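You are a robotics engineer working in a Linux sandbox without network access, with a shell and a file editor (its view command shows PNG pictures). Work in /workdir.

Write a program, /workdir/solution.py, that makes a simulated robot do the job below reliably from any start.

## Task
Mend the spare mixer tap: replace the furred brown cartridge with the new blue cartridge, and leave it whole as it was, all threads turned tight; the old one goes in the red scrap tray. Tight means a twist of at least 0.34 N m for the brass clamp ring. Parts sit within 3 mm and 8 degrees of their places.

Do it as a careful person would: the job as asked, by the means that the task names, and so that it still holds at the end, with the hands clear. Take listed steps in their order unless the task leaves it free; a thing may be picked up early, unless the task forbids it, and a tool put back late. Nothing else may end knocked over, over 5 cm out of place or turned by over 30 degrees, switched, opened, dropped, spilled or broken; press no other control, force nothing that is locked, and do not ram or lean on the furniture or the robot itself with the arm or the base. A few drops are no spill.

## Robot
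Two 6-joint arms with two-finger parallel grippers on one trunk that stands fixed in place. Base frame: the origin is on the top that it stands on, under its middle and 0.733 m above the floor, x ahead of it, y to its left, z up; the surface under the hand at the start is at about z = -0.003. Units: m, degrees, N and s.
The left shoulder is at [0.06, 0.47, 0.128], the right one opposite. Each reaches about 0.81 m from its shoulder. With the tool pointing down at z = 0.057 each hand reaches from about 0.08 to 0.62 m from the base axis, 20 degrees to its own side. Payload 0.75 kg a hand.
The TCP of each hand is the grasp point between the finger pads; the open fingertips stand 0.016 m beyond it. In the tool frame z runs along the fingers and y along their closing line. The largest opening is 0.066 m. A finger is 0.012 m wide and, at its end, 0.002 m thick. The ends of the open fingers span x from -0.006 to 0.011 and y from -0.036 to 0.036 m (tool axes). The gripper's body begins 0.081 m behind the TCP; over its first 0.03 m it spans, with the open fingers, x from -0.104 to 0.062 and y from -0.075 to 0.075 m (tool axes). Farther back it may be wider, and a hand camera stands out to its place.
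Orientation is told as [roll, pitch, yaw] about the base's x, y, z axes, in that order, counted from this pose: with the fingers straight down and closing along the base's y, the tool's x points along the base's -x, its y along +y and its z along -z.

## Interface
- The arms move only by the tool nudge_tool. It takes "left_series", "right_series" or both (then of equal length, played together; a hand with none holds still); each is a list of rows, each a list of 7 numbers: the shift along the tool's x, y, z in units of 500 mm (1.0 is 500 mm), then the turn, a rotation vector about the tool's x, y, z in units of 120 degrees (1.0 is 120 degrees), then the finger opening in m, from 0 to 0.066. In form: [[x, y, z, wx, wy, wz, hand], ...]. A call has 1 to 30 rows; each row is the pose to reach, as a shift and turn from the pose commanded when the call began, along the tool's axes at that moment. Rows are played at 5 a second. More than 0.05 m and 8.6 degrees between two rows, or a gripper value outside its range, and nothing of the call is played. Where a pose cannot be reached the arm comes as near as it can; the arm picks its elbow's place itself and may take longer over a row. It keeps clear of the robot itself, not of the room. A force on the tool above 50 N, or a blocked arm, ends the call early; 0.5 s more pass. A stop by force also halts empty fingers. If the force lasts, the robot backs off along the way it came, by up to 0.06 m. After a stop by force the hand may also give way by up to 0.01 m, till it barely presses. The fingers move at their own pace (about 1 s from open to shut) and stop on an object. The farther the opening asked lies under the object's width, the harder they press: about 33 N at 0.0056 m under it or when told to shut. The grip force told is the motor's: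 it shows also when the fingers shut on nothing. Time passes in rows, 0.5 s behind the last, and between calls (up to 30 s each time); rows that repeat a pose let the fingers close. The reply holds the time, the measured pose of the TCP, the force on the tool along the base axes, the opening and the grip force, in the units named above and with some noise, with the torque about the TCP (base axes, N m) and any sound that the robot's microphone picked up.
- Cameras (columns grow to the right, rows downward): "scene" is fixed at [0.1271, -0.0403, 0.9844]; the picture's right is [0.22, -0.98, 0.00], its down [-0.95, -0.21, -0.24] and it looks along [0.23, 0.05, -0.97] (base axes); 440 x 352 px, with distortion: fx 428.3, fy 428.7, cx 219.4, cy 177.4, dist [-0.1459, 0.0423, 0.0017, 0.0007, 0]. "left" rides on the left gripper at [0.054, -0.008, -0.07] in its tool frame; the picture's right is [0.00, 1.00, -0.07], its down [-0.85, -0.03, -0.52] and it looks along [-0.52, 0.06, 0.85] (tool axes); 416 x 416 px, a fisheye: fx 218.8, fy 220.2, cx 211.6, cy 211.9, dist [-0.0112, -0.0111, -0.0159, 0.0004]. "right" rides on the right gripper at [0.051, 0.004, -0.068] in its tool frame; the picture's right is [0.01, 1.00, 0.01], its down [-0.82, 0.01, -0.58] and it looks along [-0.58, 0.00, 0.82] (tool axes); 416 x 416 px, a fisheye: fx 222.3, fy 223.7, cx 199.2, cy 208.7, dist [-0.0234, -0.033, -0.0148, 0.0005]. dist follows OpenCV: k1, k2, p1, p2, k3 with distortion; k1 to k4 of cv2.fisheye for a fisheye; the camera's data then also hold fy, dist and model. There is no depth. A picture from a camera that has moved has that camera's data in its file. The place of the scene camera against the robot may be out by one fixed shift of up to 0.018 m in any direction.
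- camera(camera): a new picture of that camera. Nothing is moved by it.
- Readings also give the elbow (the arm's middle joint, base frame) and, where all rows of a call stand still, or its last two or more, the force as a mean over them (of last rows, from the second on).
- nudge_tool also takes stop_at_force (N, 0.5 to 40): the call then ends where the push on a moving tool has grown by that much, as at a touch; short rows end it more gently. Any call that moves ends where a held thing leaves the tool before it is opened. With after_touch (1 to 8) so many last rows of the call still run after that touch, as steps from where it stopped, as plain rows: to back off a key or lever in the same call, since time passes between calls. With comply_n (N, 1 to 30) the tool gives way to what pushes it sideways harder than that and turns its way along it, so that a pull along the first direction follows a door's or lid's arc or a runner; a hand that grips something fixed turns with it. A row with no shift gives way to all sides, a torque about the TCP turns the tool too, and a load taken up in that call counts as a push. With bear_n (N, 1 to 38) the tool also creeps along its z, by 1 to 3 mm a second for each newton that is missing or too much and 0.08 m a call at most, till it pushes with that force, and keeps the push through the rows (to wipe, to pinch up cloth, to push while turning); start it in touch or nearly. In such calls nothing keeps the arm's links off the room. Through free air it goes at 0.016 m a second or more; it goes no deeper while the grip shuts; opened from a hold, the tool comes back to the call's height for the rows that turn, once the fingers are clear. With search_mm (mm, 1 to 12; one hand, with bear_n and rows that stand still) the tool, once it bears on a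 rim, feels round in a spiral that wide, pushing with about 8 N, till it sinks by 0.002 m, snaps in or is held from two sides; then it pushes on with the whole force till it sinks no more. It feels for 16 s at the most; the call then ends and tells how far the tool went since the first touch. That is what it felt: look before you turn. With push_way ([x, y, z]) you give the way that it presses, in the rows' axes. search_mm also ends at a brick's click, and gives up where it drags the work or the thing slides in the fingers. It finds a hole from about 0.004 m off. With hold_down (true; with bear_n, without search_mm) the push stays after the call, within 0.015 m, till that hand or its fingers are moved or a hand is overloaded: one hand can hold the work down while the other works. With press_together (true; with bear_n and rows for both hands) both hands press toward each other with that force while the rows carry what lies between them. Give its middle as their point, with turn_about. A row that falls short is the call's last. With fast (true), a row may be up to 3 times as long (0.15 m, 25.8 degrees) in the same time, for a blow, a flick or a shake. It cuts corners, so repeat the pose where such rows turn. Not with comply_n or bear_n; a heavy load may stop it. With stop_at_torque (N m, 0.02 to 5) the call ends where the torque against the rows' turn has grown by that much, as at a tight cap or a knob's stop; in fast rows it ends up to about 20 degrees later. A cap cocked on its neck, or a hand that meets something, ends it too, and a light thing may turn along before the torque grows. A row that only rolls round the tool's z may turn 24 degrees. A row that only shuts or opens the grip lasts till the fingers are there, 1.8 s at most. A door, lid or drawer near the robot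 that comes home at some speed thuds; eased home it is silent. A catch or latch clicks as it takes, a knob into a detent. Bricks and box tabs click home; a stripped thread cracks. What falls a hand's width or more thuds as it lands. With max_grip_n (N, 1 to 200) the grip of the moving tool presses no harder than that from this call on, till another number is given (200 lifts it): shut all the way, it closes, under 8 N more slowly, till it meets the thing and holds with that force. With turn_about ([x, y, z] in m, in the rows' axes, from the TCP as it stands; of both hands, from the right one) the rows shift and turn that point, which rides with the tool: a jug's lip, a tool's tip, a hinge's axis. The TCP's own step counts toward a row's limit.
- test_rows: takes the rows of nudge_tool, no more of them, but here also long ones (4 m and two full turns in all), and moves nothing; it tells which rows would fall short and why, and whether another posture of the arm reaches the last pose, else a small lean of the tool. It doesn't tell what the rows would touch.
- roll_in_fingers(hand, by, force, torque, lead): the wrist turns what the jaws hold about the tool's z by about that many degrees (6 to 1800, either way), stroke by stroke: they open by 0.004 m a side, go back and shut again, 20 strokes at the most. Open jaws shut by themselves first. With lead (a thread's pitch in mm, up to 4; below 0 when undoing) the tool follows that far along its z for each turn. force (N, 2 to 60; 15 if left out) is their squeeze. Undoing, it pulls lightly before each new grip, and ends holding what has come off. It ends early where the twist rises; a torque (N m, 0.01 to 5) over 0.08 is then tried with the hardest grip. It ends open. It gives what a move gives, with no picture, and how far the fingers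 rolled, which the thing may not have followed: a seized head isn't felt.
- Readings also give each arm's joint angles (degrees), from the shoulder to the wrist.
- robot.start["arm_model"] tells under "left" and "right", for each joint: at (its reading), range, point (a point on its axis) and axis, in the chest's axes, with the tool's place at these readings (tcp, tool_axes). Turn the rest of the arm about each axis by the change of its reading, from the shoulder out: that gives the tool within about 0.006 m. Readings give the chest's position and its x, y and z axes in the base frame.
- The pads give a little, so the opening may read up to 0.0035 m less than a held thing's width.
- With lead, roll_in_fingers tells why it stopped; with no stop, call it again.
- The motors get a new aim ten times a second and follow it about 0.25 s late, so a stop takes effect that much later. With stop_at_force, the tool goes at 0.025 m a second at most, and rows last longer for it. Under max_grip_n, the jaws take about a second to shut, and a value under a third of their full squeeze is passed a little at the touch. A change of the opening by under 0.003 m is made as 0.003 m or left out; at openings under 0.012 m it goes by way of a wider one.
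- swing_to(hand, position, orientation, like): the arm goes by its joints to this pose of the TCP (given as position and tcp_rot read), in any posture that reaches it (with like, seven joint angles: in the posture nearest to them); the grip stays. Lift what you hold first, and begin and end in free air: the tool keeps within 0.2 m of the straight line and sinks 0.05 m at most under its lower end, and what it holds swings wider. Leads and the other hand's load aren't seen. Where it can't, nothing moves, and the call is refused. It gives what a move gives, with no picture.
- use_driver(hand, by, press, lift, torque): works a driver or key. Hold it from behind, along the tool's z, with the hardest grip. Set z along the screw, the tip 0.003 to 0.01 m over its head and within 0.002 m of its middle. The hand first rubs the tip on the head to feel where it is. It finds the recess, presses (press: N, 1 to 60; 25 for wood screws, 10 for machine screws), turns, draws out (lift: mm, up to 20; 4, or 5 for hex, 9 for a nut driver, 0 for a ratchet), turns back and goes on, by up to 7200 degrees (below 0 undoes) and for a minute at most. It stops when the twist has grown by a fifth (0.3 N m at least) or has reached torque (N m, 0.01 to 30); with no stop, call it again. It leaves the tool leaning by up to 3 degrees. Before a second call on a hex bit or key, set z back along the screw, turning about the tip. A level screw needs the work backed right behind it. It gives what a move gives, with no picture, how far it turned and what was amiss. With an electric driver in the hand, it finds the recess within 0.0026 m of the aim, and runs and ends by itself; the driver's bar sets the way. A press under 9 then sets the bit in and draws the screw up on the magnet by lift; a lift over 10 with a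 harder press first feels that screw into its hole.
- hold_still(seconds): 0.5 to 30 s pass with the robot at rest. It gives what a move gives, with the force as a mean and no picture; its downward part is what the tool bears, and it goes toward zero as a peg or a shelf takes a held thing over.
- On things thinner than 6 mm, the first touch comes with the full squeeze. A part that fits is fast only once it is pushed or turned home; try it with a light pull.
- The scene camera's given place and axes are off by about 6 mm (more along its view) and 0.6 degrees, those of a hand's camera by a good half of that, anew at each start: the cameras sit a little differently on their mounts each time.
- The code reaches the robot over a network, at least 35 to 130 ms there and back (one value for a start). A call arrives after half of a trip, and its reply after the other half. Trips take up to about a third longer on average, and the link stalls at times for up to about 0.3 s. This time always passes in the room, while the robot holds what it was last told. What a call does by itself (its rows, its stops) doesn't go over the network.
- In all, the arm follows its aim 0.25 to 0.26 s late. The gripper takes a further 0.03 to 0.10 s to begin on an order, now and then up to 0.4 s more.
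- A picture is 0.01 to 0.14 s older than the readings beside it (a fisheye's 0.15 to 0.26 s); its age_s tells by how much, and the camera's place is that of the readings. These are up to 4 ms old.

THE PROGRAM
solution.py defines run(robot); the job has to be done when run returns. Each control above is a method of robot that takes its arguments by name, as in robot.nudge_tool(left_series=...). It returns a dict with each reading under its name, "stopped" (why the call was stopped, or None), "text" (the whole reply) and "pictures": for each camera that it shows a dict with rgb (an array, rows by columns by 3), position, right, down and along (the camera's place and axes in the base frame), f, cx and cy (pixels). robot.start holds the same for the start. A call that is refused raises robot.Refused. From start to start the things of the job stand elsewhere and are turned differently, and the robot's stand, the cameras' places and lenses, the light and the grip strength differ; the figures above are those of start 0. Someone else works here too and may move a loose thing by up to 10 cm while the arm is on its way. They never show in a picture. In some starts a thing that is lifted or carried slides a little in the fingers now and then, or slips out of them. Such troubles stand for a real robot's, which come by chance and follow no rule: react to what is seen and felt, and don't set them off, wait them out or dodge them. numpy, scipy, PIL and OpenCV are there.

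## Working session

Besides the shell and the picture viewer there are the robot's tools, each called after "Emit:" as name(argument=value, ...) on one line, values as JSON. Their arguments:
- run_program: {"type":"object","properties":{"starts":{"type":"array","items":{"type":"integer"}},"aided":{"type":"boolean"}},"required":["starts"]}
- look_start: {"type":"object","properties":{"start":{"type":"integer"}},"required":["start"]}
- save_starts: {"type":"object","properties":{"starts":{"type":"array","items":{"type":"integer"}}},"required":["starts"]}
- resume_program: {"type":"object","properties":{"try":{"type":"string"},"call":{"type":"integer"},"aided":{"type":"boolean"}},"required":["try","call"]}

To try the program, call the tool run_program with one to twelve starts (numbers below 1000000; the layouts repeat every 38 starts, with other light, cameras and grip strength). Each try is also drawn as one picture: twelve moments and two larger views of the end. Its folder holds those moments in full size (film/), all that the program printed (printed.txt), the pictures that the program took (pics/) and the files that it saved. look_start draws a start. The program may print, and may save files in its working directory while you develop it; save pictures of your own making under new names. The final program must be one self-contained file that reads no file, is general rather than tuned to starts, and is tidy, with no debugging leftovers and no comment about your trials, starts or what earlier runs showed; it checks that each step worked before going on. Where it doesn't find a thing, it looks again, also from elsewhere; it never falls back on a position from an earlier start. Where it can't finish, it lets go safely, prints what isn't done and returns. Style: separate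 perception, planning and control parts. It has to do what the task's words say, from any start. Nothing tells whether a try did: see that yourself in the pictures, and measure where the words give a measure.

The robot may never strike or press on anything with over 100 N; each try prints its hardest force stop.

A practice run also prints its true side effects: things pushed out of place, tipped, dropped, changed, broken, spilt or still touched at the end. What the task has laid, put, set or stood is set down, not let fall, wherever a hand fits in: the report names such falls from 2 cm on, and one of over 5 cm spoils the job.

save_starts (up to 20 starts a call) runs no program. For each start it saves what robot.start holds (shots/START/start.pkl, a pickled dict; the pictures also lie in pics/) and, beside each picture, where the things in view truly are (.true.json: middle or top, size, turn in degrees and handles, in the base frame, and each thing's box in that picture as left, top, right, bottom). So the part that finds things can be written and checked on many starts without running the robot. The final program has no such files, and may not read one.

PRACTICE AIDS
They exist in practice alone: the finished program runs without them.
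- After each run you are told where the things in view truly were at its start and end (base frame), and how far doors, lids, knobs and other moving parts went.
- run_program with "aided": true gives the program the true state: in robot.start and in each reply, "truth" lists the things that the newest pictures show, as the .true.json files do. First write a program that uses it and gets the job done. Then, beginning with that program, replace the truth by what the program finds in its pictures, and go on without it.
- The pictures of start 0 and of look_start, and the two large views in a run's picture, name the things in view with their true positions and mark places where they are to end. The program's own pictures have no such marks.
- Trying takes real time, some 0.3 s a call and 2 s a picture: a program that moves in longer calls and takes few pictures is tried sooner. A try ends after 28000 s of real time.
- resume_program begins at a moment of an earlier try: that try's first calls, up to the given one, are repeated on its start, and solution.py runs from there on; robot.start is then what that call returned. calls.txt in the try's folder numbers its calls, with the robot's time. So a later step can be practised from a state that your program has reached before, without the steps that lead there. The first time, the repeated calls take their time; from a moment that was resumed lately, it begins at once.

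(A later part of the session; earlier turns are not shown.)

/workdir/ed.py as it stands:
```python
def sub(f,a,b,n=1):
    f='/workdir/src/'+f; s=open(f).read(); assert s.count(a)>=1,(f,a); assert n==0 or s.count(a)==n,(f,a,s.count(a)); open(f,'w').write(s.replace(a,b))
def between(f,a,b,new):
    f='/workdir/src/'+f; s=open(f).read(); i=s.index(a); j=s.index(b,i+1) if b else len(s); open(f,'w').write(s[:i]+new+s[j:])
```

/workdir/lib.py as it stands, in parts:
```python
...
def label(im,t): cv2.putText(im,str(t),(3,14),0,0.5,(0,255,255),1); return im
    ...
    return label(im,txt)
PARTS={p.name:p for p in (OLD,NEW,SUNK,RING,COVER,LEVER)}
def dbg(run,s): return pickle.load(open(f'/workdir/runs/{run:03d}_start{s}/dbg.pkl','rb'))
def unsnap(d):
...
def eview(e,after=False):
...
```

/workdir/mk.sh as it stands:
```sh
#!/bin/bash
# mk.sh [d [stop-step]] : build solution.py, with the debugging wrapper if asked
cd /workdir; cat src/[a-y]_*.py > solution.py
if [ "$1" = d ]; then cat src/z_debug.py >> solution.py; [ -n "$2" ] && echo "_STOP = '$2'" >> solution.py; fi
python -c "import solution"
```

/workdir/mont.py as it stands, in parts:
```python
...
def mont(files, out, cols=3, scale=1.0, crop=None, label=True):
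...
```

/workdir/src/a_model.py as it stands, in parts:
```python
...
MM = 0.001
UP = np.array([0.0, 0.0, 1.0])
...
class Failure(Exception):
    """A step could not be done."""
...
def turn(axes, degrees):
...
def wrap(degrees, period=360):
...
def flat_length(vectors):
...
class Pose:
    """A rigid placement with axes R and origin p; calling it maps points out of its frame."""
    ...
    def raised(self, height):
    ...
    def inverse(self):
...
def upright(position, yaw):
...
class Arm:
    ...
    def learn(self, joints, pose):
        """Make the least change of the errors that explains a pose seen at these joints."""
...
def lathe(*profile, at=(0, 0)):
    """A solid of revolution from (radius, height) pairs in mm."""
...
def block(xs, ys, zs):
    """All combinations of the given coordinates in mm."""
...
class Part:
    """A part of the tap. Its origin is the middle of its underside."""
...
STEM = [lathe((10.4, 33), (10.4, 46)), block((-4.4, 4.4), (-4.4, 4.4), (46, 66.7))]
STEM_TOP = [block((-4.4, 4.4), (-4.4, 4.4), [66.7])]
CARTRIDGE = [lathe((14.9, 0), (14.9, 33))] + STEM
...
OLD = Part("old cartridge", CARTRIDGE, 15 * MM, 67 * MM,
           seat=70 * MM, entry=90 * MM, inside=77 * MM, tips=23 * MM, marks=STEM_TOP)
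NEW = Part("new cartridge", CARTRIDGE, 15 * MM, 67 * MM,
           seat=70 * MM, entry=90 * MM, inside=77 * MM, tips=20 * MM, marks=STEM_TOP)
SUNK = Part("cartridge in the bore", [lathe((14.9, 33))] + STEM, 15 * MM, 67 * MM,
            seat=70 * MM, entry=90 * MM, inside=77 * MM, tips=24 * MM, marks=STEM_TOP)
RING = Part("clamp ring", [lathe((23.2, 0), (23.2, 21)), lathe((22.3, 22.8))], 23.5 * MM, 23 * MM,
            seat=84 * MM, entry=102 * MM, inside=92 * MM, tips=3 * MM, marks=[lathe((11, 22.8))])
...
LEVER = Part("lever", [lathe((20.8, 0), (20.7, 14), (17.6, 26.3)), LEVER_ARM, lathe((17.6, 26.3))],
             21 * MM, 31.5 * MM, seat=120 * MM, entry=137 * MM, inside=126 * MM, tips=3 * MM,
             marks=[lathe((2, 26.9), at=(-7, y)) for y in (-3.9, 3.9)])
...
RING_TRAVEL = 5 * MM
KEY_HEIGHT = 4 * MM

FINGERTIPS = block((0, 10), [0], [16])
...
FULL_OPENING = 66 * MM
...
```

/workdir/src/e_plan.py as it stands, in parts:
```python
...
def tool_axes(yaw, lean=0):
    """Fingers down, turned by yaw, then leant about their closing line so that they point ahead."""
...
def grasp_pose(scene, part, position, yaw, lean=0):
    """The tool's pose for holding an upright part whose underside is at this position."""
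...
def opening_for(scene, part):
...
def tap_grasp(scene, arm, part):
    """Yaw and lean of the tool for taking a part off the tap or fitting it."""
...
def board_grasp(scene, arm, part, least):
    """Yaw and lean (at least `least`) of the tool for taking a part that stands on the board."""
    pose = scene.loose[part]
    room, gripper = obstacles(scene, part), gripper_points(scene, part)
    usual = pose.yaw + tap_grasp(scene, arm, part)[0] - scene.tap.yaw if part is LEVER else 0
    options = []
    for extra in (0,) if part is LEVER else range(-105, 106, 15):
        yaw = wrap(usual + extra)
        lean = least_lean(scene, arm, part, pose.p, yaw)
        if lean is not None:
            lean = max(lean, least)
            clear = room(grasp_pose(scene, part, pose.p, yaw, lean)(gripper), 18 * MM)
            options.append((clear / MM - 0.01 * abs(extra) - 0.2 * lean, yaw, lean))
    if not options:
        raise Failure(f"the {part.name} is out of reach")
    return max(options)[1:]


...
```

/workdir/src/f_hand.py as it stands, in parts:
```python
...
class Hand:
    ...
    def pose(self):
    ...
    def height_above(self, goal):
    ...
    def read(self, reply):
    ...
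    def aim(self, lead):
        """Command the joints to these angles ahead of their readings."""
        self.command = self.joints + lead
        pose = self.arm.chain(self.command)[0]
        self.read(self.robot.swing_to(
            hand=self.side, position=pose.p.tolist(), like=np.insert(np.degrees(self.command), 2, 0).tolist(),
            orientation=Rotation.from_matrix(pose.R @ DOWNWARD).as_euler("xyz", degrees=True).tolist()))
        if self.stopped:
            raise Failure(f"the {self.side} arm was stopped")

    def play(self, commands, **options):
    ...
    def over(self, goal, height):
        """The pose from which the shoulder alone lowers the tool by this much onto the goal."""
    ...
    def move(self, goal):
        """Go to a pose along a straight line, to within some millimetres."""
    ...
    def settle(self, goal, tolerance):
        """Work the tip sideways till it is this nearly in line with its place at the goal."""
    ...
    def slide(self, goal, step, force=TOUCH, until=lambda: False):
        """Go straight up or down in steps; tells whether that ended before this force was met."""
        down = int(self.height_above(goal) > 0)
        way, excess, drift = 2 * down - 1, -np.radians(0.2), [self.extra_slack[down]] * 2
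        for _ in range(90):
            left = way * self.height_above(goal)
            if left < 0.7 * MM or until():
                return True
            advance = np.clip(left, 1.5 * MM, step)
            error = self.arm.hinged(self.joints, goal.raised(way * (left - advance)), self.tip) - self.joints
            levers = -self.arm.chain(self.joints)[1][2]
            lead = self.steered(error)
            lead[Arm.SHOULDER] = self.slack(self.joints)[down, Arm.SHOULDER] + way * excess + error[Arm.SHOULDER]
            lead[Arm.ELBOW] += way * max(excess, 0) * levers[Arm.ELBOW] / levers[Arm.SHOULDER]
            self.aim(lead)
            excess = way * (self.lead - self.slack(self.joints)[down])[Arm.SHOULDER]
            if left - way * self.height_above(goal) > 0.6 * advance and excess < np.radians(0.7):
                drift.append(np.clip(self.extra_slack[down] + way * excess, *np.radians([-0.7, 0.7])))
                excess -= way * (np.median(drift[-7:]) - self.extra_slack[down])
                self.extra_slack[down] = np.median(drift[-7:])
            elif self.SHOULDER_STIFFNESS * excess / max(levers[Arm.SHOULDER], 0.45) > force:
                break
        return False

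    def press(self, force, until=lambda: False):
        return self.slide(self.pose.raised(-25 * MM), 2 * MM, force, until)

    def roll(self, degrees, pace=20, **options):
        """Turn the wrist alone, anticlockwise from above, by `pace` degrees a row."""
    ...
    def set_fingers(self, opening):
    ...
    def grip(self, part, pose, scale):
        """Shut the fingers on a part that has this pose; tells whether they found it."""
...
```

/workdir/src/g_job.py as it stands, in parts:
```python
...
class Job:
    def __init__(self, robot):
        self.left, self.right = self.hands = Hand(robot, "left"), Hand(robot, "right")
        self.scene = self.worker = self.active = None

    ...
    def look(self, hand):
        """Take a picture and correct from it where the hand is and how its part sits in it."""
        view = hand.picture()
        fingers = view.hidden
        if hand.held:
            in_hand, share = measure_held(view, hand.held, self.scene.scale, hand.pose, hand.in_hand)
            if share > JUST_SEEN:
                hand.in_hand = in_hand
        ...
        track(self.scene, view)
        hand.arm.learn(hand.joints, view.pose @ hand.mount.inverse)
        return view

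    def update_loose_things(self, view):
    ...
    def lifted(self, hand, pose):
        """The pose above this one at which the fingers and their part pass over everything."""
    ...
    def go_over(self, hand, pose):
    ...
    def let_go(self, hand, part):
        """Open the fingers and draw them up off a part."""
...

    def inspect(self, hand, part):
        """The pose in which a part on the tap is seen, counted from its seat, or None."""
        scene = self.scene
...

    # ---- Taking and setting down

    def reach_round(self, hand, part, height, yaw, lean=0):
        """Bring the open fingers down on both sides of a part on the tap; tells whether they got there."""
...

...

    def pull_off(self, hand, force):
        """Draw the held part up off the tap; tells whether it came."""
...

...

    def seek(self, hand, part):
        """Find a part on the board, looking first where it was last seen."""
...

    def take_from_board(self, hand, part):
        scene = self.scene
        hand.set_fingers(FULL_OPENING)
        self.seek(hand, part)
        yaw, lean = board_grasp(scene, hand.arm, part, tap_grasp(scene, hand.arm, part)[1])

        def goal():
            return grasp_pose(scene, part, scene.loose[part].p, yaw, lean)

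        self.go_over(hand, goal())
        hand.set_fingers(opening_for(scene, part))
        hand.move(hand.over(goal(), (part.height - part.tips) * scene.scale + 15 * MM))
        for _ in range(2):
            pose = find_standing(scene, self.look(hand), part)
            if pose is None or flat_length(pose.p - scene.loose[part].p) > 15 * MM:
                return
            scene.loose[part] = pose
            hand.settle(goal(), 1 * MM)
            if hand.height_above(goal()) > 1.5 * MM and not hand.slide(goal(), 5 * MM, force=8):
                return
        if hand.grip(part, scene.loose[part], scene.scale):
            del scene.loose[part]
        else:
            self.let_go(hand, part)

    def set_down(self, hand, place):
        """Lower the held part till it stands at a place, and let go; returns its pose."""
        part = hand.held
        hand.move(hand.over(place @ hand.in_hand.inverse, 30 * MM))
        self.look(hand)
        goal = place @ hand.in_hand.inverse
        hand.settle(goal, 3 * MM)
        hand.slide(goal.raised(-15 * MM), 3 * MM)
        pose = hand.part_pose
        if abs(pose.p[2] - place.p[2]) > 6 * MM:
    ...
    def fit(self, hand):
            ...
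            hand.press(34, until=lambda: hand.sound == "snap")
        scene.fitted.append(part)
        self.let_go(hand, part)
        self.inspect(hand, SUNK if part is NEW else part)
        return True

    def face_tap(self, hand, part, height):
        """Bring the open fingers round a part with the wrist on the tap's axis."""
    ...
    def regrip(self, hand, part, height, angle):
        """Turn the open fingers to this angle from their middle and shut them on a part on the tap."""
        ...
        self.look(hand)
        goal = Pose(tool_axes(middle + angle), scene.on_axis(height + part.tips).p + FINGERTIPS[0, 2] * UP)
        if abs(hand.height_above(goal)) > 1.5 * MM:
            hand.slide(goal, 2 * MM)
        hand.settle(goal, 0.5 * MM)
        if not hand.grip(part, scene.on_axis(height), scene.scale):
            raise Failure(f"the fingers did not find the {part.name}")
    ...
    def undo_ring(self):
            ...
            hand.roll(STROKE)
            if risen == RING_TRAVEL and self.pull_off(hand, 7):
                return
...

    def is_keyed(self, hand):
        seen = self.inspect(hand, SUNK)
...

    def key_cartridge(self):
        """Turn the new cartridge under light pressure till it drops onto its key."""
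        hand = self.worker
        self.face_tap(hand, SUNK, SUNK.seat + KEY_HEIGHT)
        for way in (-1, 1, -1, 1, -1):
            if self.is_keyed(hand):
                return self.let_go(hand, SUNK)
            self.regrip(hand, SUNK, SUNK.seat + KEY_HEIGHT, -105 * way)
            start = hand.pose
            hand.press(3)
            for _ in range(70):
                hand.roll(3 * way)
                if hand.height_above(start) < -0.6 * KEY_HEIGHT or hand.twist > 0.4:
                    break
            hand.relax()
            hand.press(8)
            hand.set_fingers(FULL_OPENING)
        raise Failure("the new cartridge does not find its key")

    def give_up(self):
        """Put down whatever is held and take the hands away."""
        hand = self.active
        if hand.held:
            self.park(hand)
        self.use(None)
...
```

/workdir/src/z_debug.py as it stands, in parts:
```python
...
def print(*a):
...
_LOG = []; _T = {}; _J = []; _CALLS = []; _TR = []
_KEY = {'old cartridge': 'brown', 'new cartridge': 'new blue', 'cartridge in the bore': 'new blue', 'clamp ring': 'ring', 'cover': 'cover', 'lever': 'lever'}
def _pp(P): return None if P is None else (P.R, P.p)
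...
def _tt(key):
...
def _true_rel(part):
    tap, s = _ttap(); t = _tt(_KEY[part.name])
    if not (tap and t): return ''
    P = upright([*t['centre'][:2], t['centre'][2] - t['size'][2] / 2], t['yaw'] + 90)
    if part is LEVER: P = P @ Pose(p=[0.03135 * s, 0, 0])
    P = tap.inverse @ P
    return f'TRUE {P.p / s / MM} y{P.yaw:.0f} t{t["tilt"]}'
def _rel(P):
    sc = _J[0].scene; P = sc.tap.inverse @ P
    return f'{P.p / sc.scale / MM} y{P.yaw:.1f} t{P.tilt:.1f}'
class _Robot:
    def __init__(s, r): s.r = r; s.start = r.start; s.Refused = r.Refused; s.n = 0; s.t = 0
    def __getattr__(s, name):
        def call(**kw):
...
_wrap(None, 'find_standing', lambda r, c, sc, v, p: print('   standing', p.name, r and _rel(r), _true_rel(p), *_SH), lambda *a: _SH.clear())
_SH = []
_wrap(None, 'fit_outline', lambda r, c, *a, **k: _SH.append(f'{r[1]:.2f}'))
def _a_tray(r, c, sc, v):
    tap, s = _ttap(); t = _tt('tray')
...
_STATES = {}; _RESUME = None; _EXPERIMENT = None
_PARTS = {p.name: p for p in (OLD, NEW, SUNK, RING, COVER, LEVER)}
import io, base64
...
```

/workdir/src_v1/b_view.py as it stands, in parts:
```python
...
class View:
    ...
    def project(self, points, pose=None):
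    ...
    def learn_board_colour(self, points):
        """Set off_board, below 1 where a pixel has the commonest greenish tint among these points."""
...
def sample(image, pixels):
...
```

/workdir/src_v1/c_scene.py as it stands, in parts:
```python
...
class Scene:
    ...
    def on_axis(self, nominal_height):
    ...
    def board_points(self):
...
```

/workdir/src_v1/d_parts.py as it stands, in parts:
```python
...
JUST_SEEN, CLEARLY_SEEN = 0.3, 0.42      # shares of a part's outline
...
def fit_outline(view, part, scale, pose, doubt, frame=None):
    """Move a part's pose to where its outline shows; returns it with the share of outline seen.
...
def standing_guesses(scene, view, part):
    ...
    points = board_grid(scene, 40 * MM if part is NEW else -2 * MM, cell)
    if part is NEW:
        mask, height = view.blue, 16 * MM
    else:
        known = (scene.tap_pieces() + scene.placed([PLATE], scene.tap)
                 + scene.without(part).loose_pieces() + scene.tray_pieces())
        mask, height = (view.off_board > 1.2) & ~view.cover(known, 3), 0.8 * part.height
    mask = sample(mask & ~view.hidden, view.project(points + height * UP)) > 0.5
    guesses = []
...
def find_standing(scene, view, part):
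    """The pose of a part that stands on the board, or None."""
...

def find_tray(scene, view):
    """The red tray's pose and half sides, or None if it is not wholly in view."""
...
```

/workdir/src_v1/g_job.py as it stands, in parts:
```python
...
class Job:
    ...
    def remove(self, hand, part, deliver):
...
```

```bash
cd /workdir && cat mont.py; python - <<'E'
from lib import *
ims=[]
for run,s in [(29,1),(29,5),(29,7),(28,0),(28,22),(28,24)]:
    d=dbg(run,s); best=[]
    for i,e in enumerate(d['log']):
        t=next((t for n,t in e['truth'].items() if 'new blue' in n),None)
        if not t or t['centre'][2]>0.06 or 'after' not in e or e['held']=='new cartridge': continue
        v=eview(e,True); c=np.array(t['centre']); b=c-[0,0,0.033]; uv=v.project(b); dist=np.linalg.norm(b-v.pose.p); el=np.degrees(np.arctan2(flat_length(b-v.pose.p),v.pose.p[2]-b[2]))
        if 30<uv[0]<386 and 30<uv[1]<386 and not v.hidden[int(uv[1]),int(uv[0])]: best.append((np.sin(np.radians(el))/dist,i,el,t))
    for _,i,el,t in sorted(best,key=lambda x:-x[0])[:2]:
        e=d['log'][i]; v=eview(e,True); c=np.array(t['centre']); uv=v.project(c-[0,0,0.01]); K=7; size=380
        im=cv2.warpAffine(v.rgb[...,::-1].astype(np.uint8),np.array([[K,0,size/2-K*uv[0]],[0,K,size/2-K*uv[1]]]),(size,size),flags=cv2.INTER_CUBIC)
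        az=np.degrees(np.arctan2(*(v.pose.p-c)[1::-1]))
        ims.append(label(im,f'{s} #{i} el{el:.0f} rel{wrap(az-t["yaw"]-90,180):.0f}'))
cv2.imwrite('v/cart_side.png',np.vstack([np.hstack(ims[k:k+4]) for k in (0,4,8)]))
E
```

```text
import sys, cv2, numpy as np
def mont(files, out, cols=3, scale=1.0, crop=None, label=True):
    ims=[]
    for f in files:
        im=cv2.imread(f) if isinstance(f,str) else f
        if crop: im=im[crop[1]:crop[3],crop[0]:crop[2]]
        im=cv2.resize(im,None,fx=scale,fy=scale,interpolation=cv2.INTER_CUBIC if scale>=1 else cv2.INTER_AREA)
        if label and isinstance(f,str): cv2.putText(im,'/'.join(f.split('/')[-3:]).replace('/pics','').replace('.png',''),(3,12),0,0.42,(0,255,255),1)
        ims.append(im)
    h=max(i.shape[0] for i in ims); w=max(i.shape[1] for i in ims)
    rows=(len(ims)+cols-1)//cols
    M=np.zeros((rows*h,cols*w,3),np.uint8)
    for k,i in enumerate(ims): M[k//cols*h:k//cols*h+i.shape[0],k%cols*w:k%cols*w+i.shape[1]]=i
    cv2.imwrite(out,M)
if __name__=='__main__':
    out=sys.argv[1]; cols=int(sys.argv[2]); sc=float(sys.argv[3]); fs=sys.argv[4:]; crop=None
    if fs[0].startswith('c='): crop=[int(x) for x in fs[0][2:].split(',')]; fs=fs[1:]
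    mont(fs,out,cols,sc,crop)
```

View /workdir/v/cart_side.png

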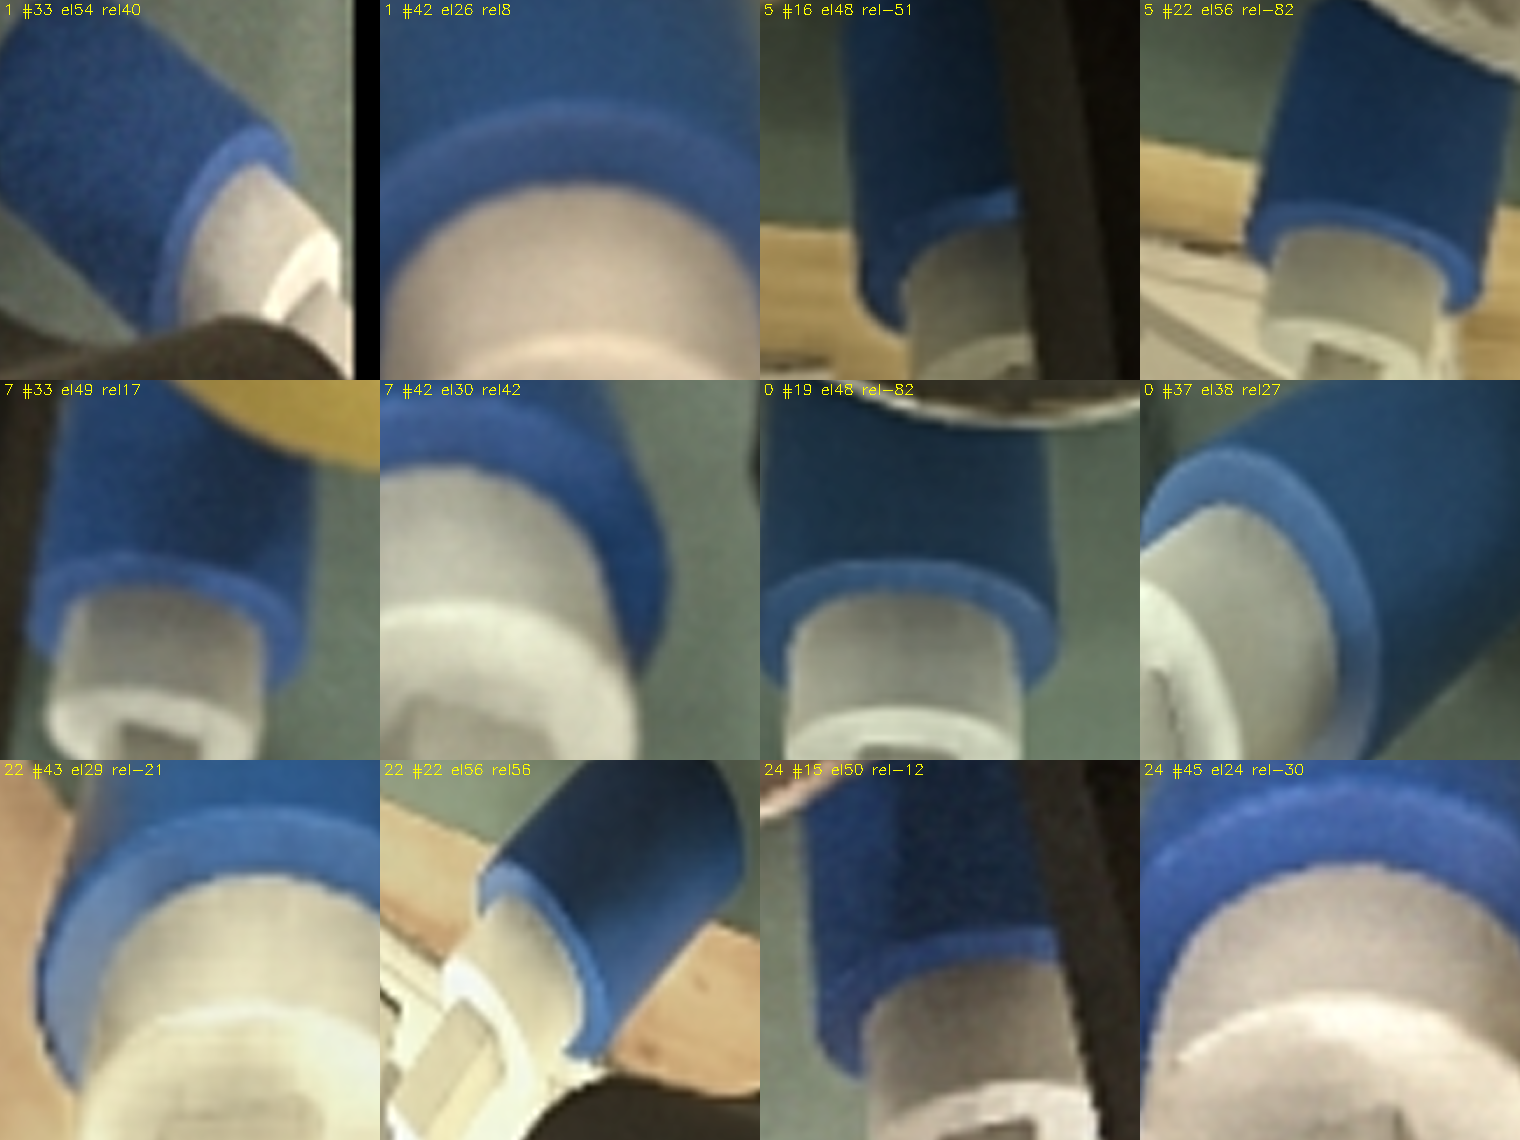

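```bash
cd /workdir && python - <<'E'
from lib import *
ims=[]
for run,s in [(29,1),(29,5),(29,7),(28,0),(28,22),(28,24)]:
    d=dbg(run,s); best=[]
    for i,e in enumerate(d['log']):
        t=next((t for n,t in e['truth'].items() if 'new blue' in n),None)
        if not t or t['centre'][2]>0.06 or 'after' not in e or e['held']=='new cartridge': continue
        v=eview(e,True); c=np.array(t['centre']); b=c-[0,0,0.033]; uv=v.project(b); dist=np.linalg.norm(b-v.pose.p); el=np.degrees(np.arctan2(flat_length(b-v.pose.p),v.pose.p[2]-b[2]))
        if 30<uv[0]<386 and 30<uv[1]<386 and not v.hidden[int(uv[1]),int(uv[0])]: best.append((np.sin(np.radians(el))/dist,i,el,t,dist))
    for _,i,el,t,dist in sorted(best,key=lambda x:-x[0])[:2]:
        e=d['log'][i]; v=eview(e,True); c=np.array(t['centre']); uv=v.project(c-[0,0,0.022]); K=dist*22; size=300
        im=cv2.warpAffine((255*(v.rgb[...,::-1]/255)**0.6).astype(np.uint8),np.array([[K,0,size/2-K*uv[0]],[0,K,size/2-K*uv[1]]]),(size,size),flags=cv2.INTER_CUBIC)
        az=np.degrees(np.arctan2(*(v.pose.p-c)[1::-1]))
        ims.append(label(im,f'{s} #{i} el{el:.0f} rel{wrap(az-t["yaw"]-90,180):.0f}'))
cv2.imwrite('v/cart_side2.png',np.vstack([np.hstack(ims[k:k+4]) for k in (0,4,8)]))
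E
```

```text
(no output)
```

View /workdir/v/cart_side2.png

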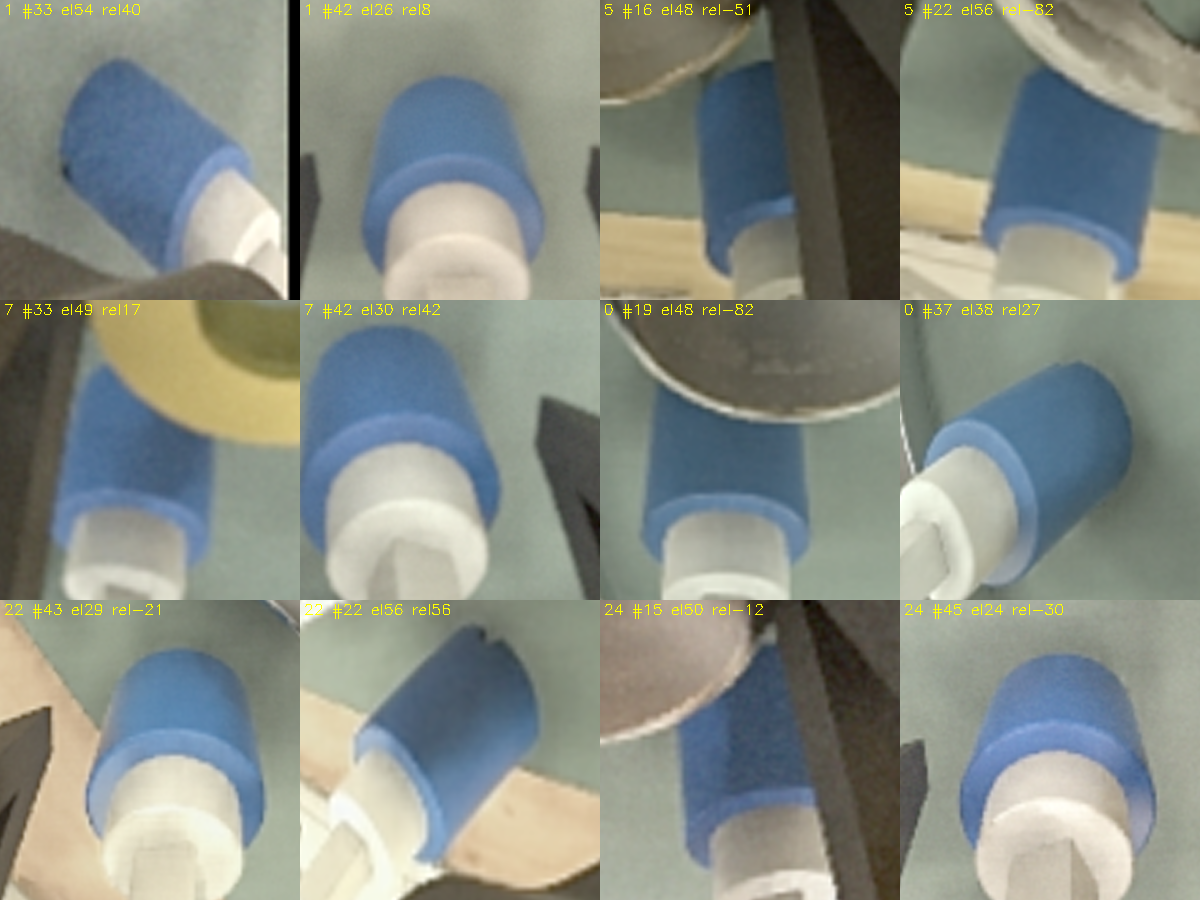

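```bash
cd /workdir && grep -h 'standing new cartridge \[' runs/02[89]*/dbg.txt | sed 's/  */ /g' | awk '{print}' | python3 -c "
import sys,re
E=[]
for l in sys.stdin:
    m=re.findall(r' y(-?[\d.]+)',l)
    if len(m)==2: E.append(round((float(m[0])-float(m[1])+45)%90-45))
print(E)"
cat > t12.py <<'E'
from lib import *
import os
ims=[]
for f in sorted(glob.glob('runs/0[23]*/dbg.pkl')):
    d=pickle.load(open(f,'rb')); n=0
    for i,e in enumerate(d['log']):
        t=next((t for n,t in e['truth'].items() if 'new blue' in n),None)
        if not t or 'after' not in e or i+1>=len(d['log']): continue
        if e['held'] is None and d['log'][i+1].get('held')=='new cartridge':
            sc=unsnap(e['scene_after'])
            if NEW not in sc.loose: continue
            v=eview(e,True); v.learn_board_colour(sc.board_points()); P=find_standing(sc,v,NEW)
            az=np.arctan2(*(P.inverse(v.pose.p))[1::-1]); a=az+np.radians(np.arange(-90,90,0.5)); z=np.arange(9,-3,-0.125)*MM
            pts=np.stack([np.broadcast_to(0.0149*np.cos(a),(len(z),len(a))),np.broadcast_to(0.0149*np.sin(a),(len(z),len(a))),np.broadcast_to(z[:,None],(len(z),len(a)))],-1)
            im=(255*(sample(v.rgb,v.project(P(pts*sc.scale)))[...,::-1]/255)**0.6).astype(np.uint8).copy()
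            rel=wrap(t['yaw']+180-P.yaw-np.degrees(az),180); cv2.line(im,(int(2*rel+180),20),(int(2*rel+180),30),(0,0,255),1)
            ims.append(label(im,f'{f[5:-8]} slot {rel:.0f} err{wrap(P.yaw-t["yaw"],90):.0f}'))
mont(ims,'v/slot_band.png',4)
E
python t12.py
```

```text
[2, -3, -3, -7, -9, -15, -7, -4, -4, -11, -5, -4, 0, 1, 25, 19, 12, -3, -3, -6, -9, -15, -25, -20, -8, -2, -4, -4, -26, -22, -16, -17, -28, -32, -35, -38, -38, 34, -3, -1, -1, -2, 18, 13, 0, -4, -9, -12, -10, -13, -18, -15, 3, 2, 2, -7, -12, -13, -11, -5, -2, -3, -1, -30, -26, -22, -20, -13, -8, -3, -1, 0, -5, -6, -11, -12, -15, -16, -15, -17, -20, -26, -29, -32, -31, -30, 11, 4, 1, -5, 2, -5, -13, -9, -10, -21, 4, -2, -6, -12, -12, -21, -20, -24, -24, -33, 2, 0, 0, 1, 2, 7, 3, -7, -9, -20, -18, -31, -32, -43, 35, 26, 15, 2, -1, 10, -4, -9, -7, 9, 5, 2, -22, -37, -40, -42, -42, -38, 2, 1, 13, 9, -5, -6, -11, -15, -14, -14, -15, -5, -1, -20, -28, -42, 42, -20, -24, -35, 39, 29, 18, 2, 2]
```

View /workdir/v/slot_band.png

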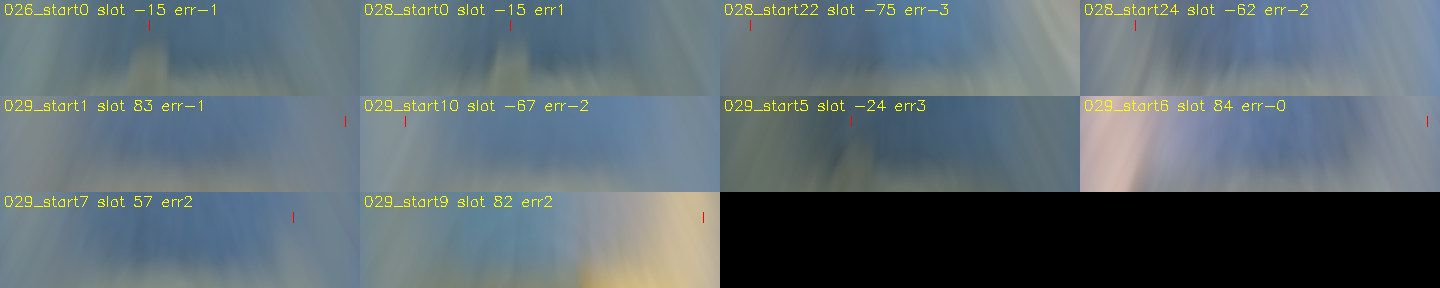

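```bash
cd /workdir && cp -r src src_v2 && python - <<'E'
from ed import *
sub('a_model.py','''NEW = Part("new cartridge", CARTRIDGE, 15 * MM, 67 * MM,
           seat=70 * MM, entry=90 * MM, inside=77 * MM, tips=20 * MM, marks=STEM_TOP)
SUNK = Part("cartridge in the bore", [lathe((14.9, 33))] + STEM, 15 * MM, 67 * MM,
            seat=70 * MM, entry=90 * MM, inside=77 * MM, tips=24 * MM, marks=STEM_TOP)
''','''NEW = replace(OLD, name="new cartridge", tips=20 * MM)
SUNK = replace(OLD, name="cartridge in the bore", pieces=[lathe((14.9, 33))] + STEM, tips=25 * MM)
COLLAR = replace(SUNK, name="cartridge's collar", radius=10.4 * MM, tips=36 * MM)
''')
sub('a_model.py','inside=77 * MM, tips=23 * MM','inside=85.5 * MM, tips=24 * MM')
sub('a_model.py','KEY_HEIGHT = 4 * MM','KEY_HEIGHT = 4 * MM      # a bar in the bore that fits a slot along y in the cartridge\'s underside')
sub('d_parts.py','def find_tray(','''def with_slot_known(view, scale, pose):
    """A cartridge's pose, which its square stem leaves open by a quarter turn, settled by its key slot."""
    camera = pose.inverse(view.pose.p)
    facing = pose @ Pose(turn("z", 90 * np.round(np.arctan2(camera[1], camera[0]) / (np.pi / 2))))

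    def colour(angles, heights):
        points = np.vstack([block([14.9], [0], heights) @ turn("z", angle) for angle in angles])
        return sample(view.rgb, view.project(facing(points * scale))[None])[0].mean(0)

    beside, low = (-22, -17, 17, 22), (0.5, 1.5, 2.5, 3.5)
    contrast = colour(beside, (-5, -4)) - colour(beside, (6, 7))
    notch = (colour((-4, 0, 4), low) - colour(beside, low)) @ contrast / (contrast @ contrast + 1)
    return facing @ Pose(turn("z", 90 if notch > 0.2 else 0))


def find_tray(''')
sub('e_plan.py','''    usual = pose.yaw + tap_grasp(scene, arm, part)[0] - scene.tap.yaw if part is LEVER else 0
    options = []
    for extra in (0,) if part is LEVER else range(-105, 106, 15):
        yaw = wrap(usual + extra)
''','''    if part is LEVER:
        yaws = [wrap(pose.yaw + tap_grasp(scene, arm, part)[0] - scene.tap.yaw)]
    elif part is NEW:
        yaws = [wrap(pose.yaw, 90) + face + off for face in (-90, 0, 90) for off in (-12, 0, 12)]
    else:
        yaws = range(-105, 106, 15)
    options = []
    for yaw in yaws:
''')
sub('e_plan.py','0.01 * abs(extra)','0.01 * abs(yaw)')
sub('f_hand.py','''degrees=True).tolist()))
        if self.stopped:
            raise Failure(f"the {self.side} arm was stopped")
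''','''degrees=True).tolist()))
''')
sub('f_hand.py','elif self.SHOULDER_STIFFNESS *','elif self.stopped or self.SHOULDER_STIFFNESS *')
between('g_job.py','    def inspect(','    # ---- Taking and setting down','''    def inspect(self, hand, part, expected=Pose()):
        """The pose in which a part on the tap is seen, counted from its seat, or None."""
        scene = self.scene
        seat, twist = scene.on_axis(part.seat), {LEVER: 5, SUNK: 12}.get(part, 0)
        doubt = (0.7, 0.7, 5, 1.5, 1.5, twist) if part is SUNK else (0.5, 0.5, 3, 0.7, 0.7, twist)
        pose, share = fit_outline(self.look(hand), part, scene.scale, seat @ expected.raised(2 * MM), doubt)
        return seat.inverse @ pose if share > JUST_SEEN else None

''')
between('g_job.py','    def pull_off(','    def seek(','''    def lift_off(self, hand):
        """Draw the held part gently up off the tap; tells whether it came."""
        start = hand.pose
        if not hand.slide(start.raised(hand.held.entry - hand.held.seat), 3 * MM, force=7):
            return False
        self.scene.fitted.remove(hand.held)
        hand.slide(self.lifted(hand, hand.pose), 5 * MM, force=15)
        self.look(hand)
        return True

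    def take_from_tap(self, hand, part):
        """Work a part loose by short hard pulls, with a fresh grip for each, and lift it off."""
        scene, place = self.scene, Pose()
        yaw, lean = tap_grasp(scene, hand.arm, part)
        height = part.seat
        for _ in range(8 if self.reach_round(hand, part, height, yaw, lean) else 0):
            if part is OLD:
                place = self.inspect(hand, SUNK, place) or place
            if hand.grip(part, scene.on_axis(part.seat) @ place, scene.scale):
                hand.slide(hand.pose.raised(5 * MM), 3 * MM, force=45)
                if self.lift_off(hand):
                    return
                hand.press(1)
            else:
                height += 2.5 * MM
            hand.set_fingers(FULL_OPENING)
            self.look(hand)
            hand.home_in(grasp_pose(scene, part, scene.on_axis(height).p, yaw, lean))
        self.let_go(hand, part)

''')
sub('f_hand.py','    def press(','''    def home_in(self, goal):
        if abs(self.height_above(goal)) > 1.5 * MM:
            self.slide(goal, 2 * MM)
        self.settle(goal, 0.5 * MM)

    def press(''')
sub('g_job.py','''        goal = Pose(tool_axes(middle + angle), scene.on_axis(height + part.tips).p + FINGERTIPS[0, 2] * UP)
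        if abs(hand.height_above(goal)) > 1.5 * MM:
            hand.slide(goal, 2 * MM)
        hand.settle(goal, 0.5 * MM)
''','''        hand.home_in(Pose(tool_axes(middle + angle), scene.on_axis(height + part.tips).p + FINGERTIPS[0, 2] * UP))
''')
sub('g_job.py','self.pull_off(hand, 7)','self.lift_off(hand)')
between('g_job.py','    def take_from_board(','    def set_down(','''    def take_from_board(self, hand, part):
        scene = self.scene

        def goal():
            return grasp_pose(scene, part, scene.loose[part].p, yaw, lean)

        def still_there():
            pose = find_standing(scene, self.look(hand), part)
            if pose and flat_length(pose.p - scene.loose[part].p) < 15 * MM:
                scene.loose[part] = pose
                return True
            return False

        hand.set_fingers(opening_for(scene, part))
        self.seek(hand, part)
        for _ in range(2):
            yaw, lean = board_grasp(scene, hand.arm, part, tap_grasp(scene, hand.arm, part)[1])
            if flat_length(goal().p - hand.pose.p) > 15 * MM or abs(wrap(yaw - hand.pose.yaw)) > 6:
                self.go_over(hand, goal())
                hand.move(hand.over(goal(), (part.height - part.tips) * scene.scale + 15 * MM))
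            if not still_there():
                return
        hand.settle(goal(), 1 * MM)
        if not (hand.slide(goal(), 5 * MM, force=8) and still_there()):
            return
        if part is NEW:
            scene.loose[NEW] = with_slot_known(self.view, scene.scale, scene.loose[NEW])
        hand.home_in(goal())
        if hand.grip(part, scene.loose[part], scene.scale):
            del scene.loose[part]
        else:
            self.let_go(hand, part)

''')
sub('g_job.py','''        hand.arm.learn(hand.joints, view.pose @ hand.mount.inverse)
''','''        hand.arm.learn(hand.joints, view.pose @ hand.mount.inverse)
        self.view = view
''')
sub('g_job.py','self.scene = self.worker = self.active = None','self.scene = self.view = self.worker = self.active = self.left_at = None')
sub('g_job.py','''        scene.fitted.append(part)
        self.let_go(hand, part)
        self.inspect(hand, SUNK if part is NEW else part)
''','''        if part is NEW:
            hand.press(9)
        scene.fitted.append(part)
        self.left_at = scene.on_axis(part.seat).inverse @ hand.part_pose
        self.let_go(hand, part)
        self.inspect(hand, SUNK if part is NEW else part, self.left_at)
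''')
between('g_job.py','    def is_keyed(','    def give_up(','''    def key_cartridge(self):
        """Turn the new cartridge till its slot lies over the key in the bore, and press it home."""
        hand, scale, seen = self.worker, self.scene.scale, self.left_at
        self.face_tap(hand, SUNK, SUNK.seat + seen.p[2] / scale)
        for aim in (0, 0, 4, -4, 90, 90, 94, 86, 0, 8, -8):
            seen = self.inspect(hand, SUNK, seen.raised(-2 * MM)) or seen
            angle = wrap(aim - seen.yaw, 180)
            if abs(angle) > 1.5:
                self.regrip(hand, SUNK, SUNK.seat + seen.p[2] / scale, -angle)
                hand.roll(angle, pace=6)
                hand.set_fingers(FULL_OPENING)
                seen = upright(seen.p, seen.yaw + angle)
                seen = self.inspect(hand, SUNK, seen.raised(-2 * MM)) or seen
                if abs(wrap(aim - seen.yaw, 180)) > 2.5 and abs(angle) > 10:
                    continue
            self.regrip(hand, COLLAR, SUNK.seat + seen.p[2] / scale, 0)
            hand.press(34)
            hand.set_fingers(FULL_OPENING)
            seen = self.inspect(hand, SUNK, upright([0, 0, 0], seen.yaw)) or seen
            if seen.p[2] < KEY_HEIGHT / 2:
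                return self.let_go(hand, SUNK)
        raise Failure("the new cartridge does not find its key")

''')
sub('z_debug.py',"'clamp ring': 'ring'","\"cartridge's collar\": 'new blue', 'clamp ring': 'ring'")
sub('z_debug.py',"(OLD, NEW, SUNK, RING","(OLD, NEW, SUNK, COLLAR, RING")
sub('z_debug.py',"t = _tt(_KEY[part.name])\n","t = _tt('brown' if part is SUNK and OLD in _J[0].scene.fitted else _KEY[part.name])\n")
sub('z_debug.py',"_SH = []\n","_SH = []\n_wrap(None, 'with_slot_known', lambda r, c, *a: print('   slot', _rel(r), _true_rel(NEW)))\n")
E
sed -i 's/(OLD,NEW,SUNK,RING/(OLD,NEW,SUNK,COLLAR,RING/' lib.py
cat > t13.py <<'E'
from lib import *
src=open('/workdir/src/d_parts.py').read(); a=src.index('def with_slot_known'); exec(src[a:src.index('def find_tray')].replace('    return facing @','    print(f"notch {notch:.2f}",end=" ")\n    return facing @'))
for f in sorted(glob.glob('runs/'+sys.argv[1]+'*/dbg.pkl')):
    d=pickle.load(open(f,'rb')); n=0
    for i,e in enumerate(d['log']):
        t=next((t for n,t in e['truth'].items() if 'new blue' in n),None)
        if not t or 'after' not in e or i+1>=len(d['log']): continue
        if e['held'] is None and d['log'][i+1].get('held')=='new cartridge':
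            sc=unsnap(e['scene_after'])
            if NEW not in sc.loose: continue
            v=eview(e,True); v.learn_board_colour(sc.board_points()); P=find_standing(sc,v,NEW)
            P=with_slot_known(v,sc.scale,P); print(f, round(wrap(P.yaw-t['yaw']-90,180)), 'az',round(wrap(np.degrees(np.arctan2(*(P.inverse(v.pose.p))[1::-1])),90)))
E
python t13.py 02
```

```text
notch 0.44 runs/026_start0/dbg.pkl -1 az 16
notch 0.50 runs/028_start0/dbg.pkl 1 az 14
notch -0.10 runs/028_start22/dbg.pkl -3 az -12
notch 0.00 runs/028_start24/dbg.pkl -2 az -26
notch -0.04 runs/029_start1/dbg.pkl -1 az 8
notch -0.02 runs/029_start10/dbg.pkl -2 az -21
notch 0.25 runs/029_start5/dbg.pkl 3 az 21
notch -0.08 runs/029_start6/dbg.pkl 0 az 7
notch -0.12 runs/029_start7/dbg.pkl 2 az 31
notch -0.05 runs/029_start9/dbg.pkl 2 az 6
```

```bash
cd /workdir && python - <<'E'
from ed import *
sub('d_parts.py','notch > 0.2','notch > 0.15')
sub('g_job.py','expected=Pose()):','expected=Pose(p=2 * MM * UP)):')
sub('g_job.py','seat @ expected.raised(2 * MM), doubt','seat @ expected, doubt')
sub('g_job.py','seen.raised(-2 * MM)','seen',2)
E
./mk.sh d && echo "_HALT = True" >> solution.py
```

```text
(no output)
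```

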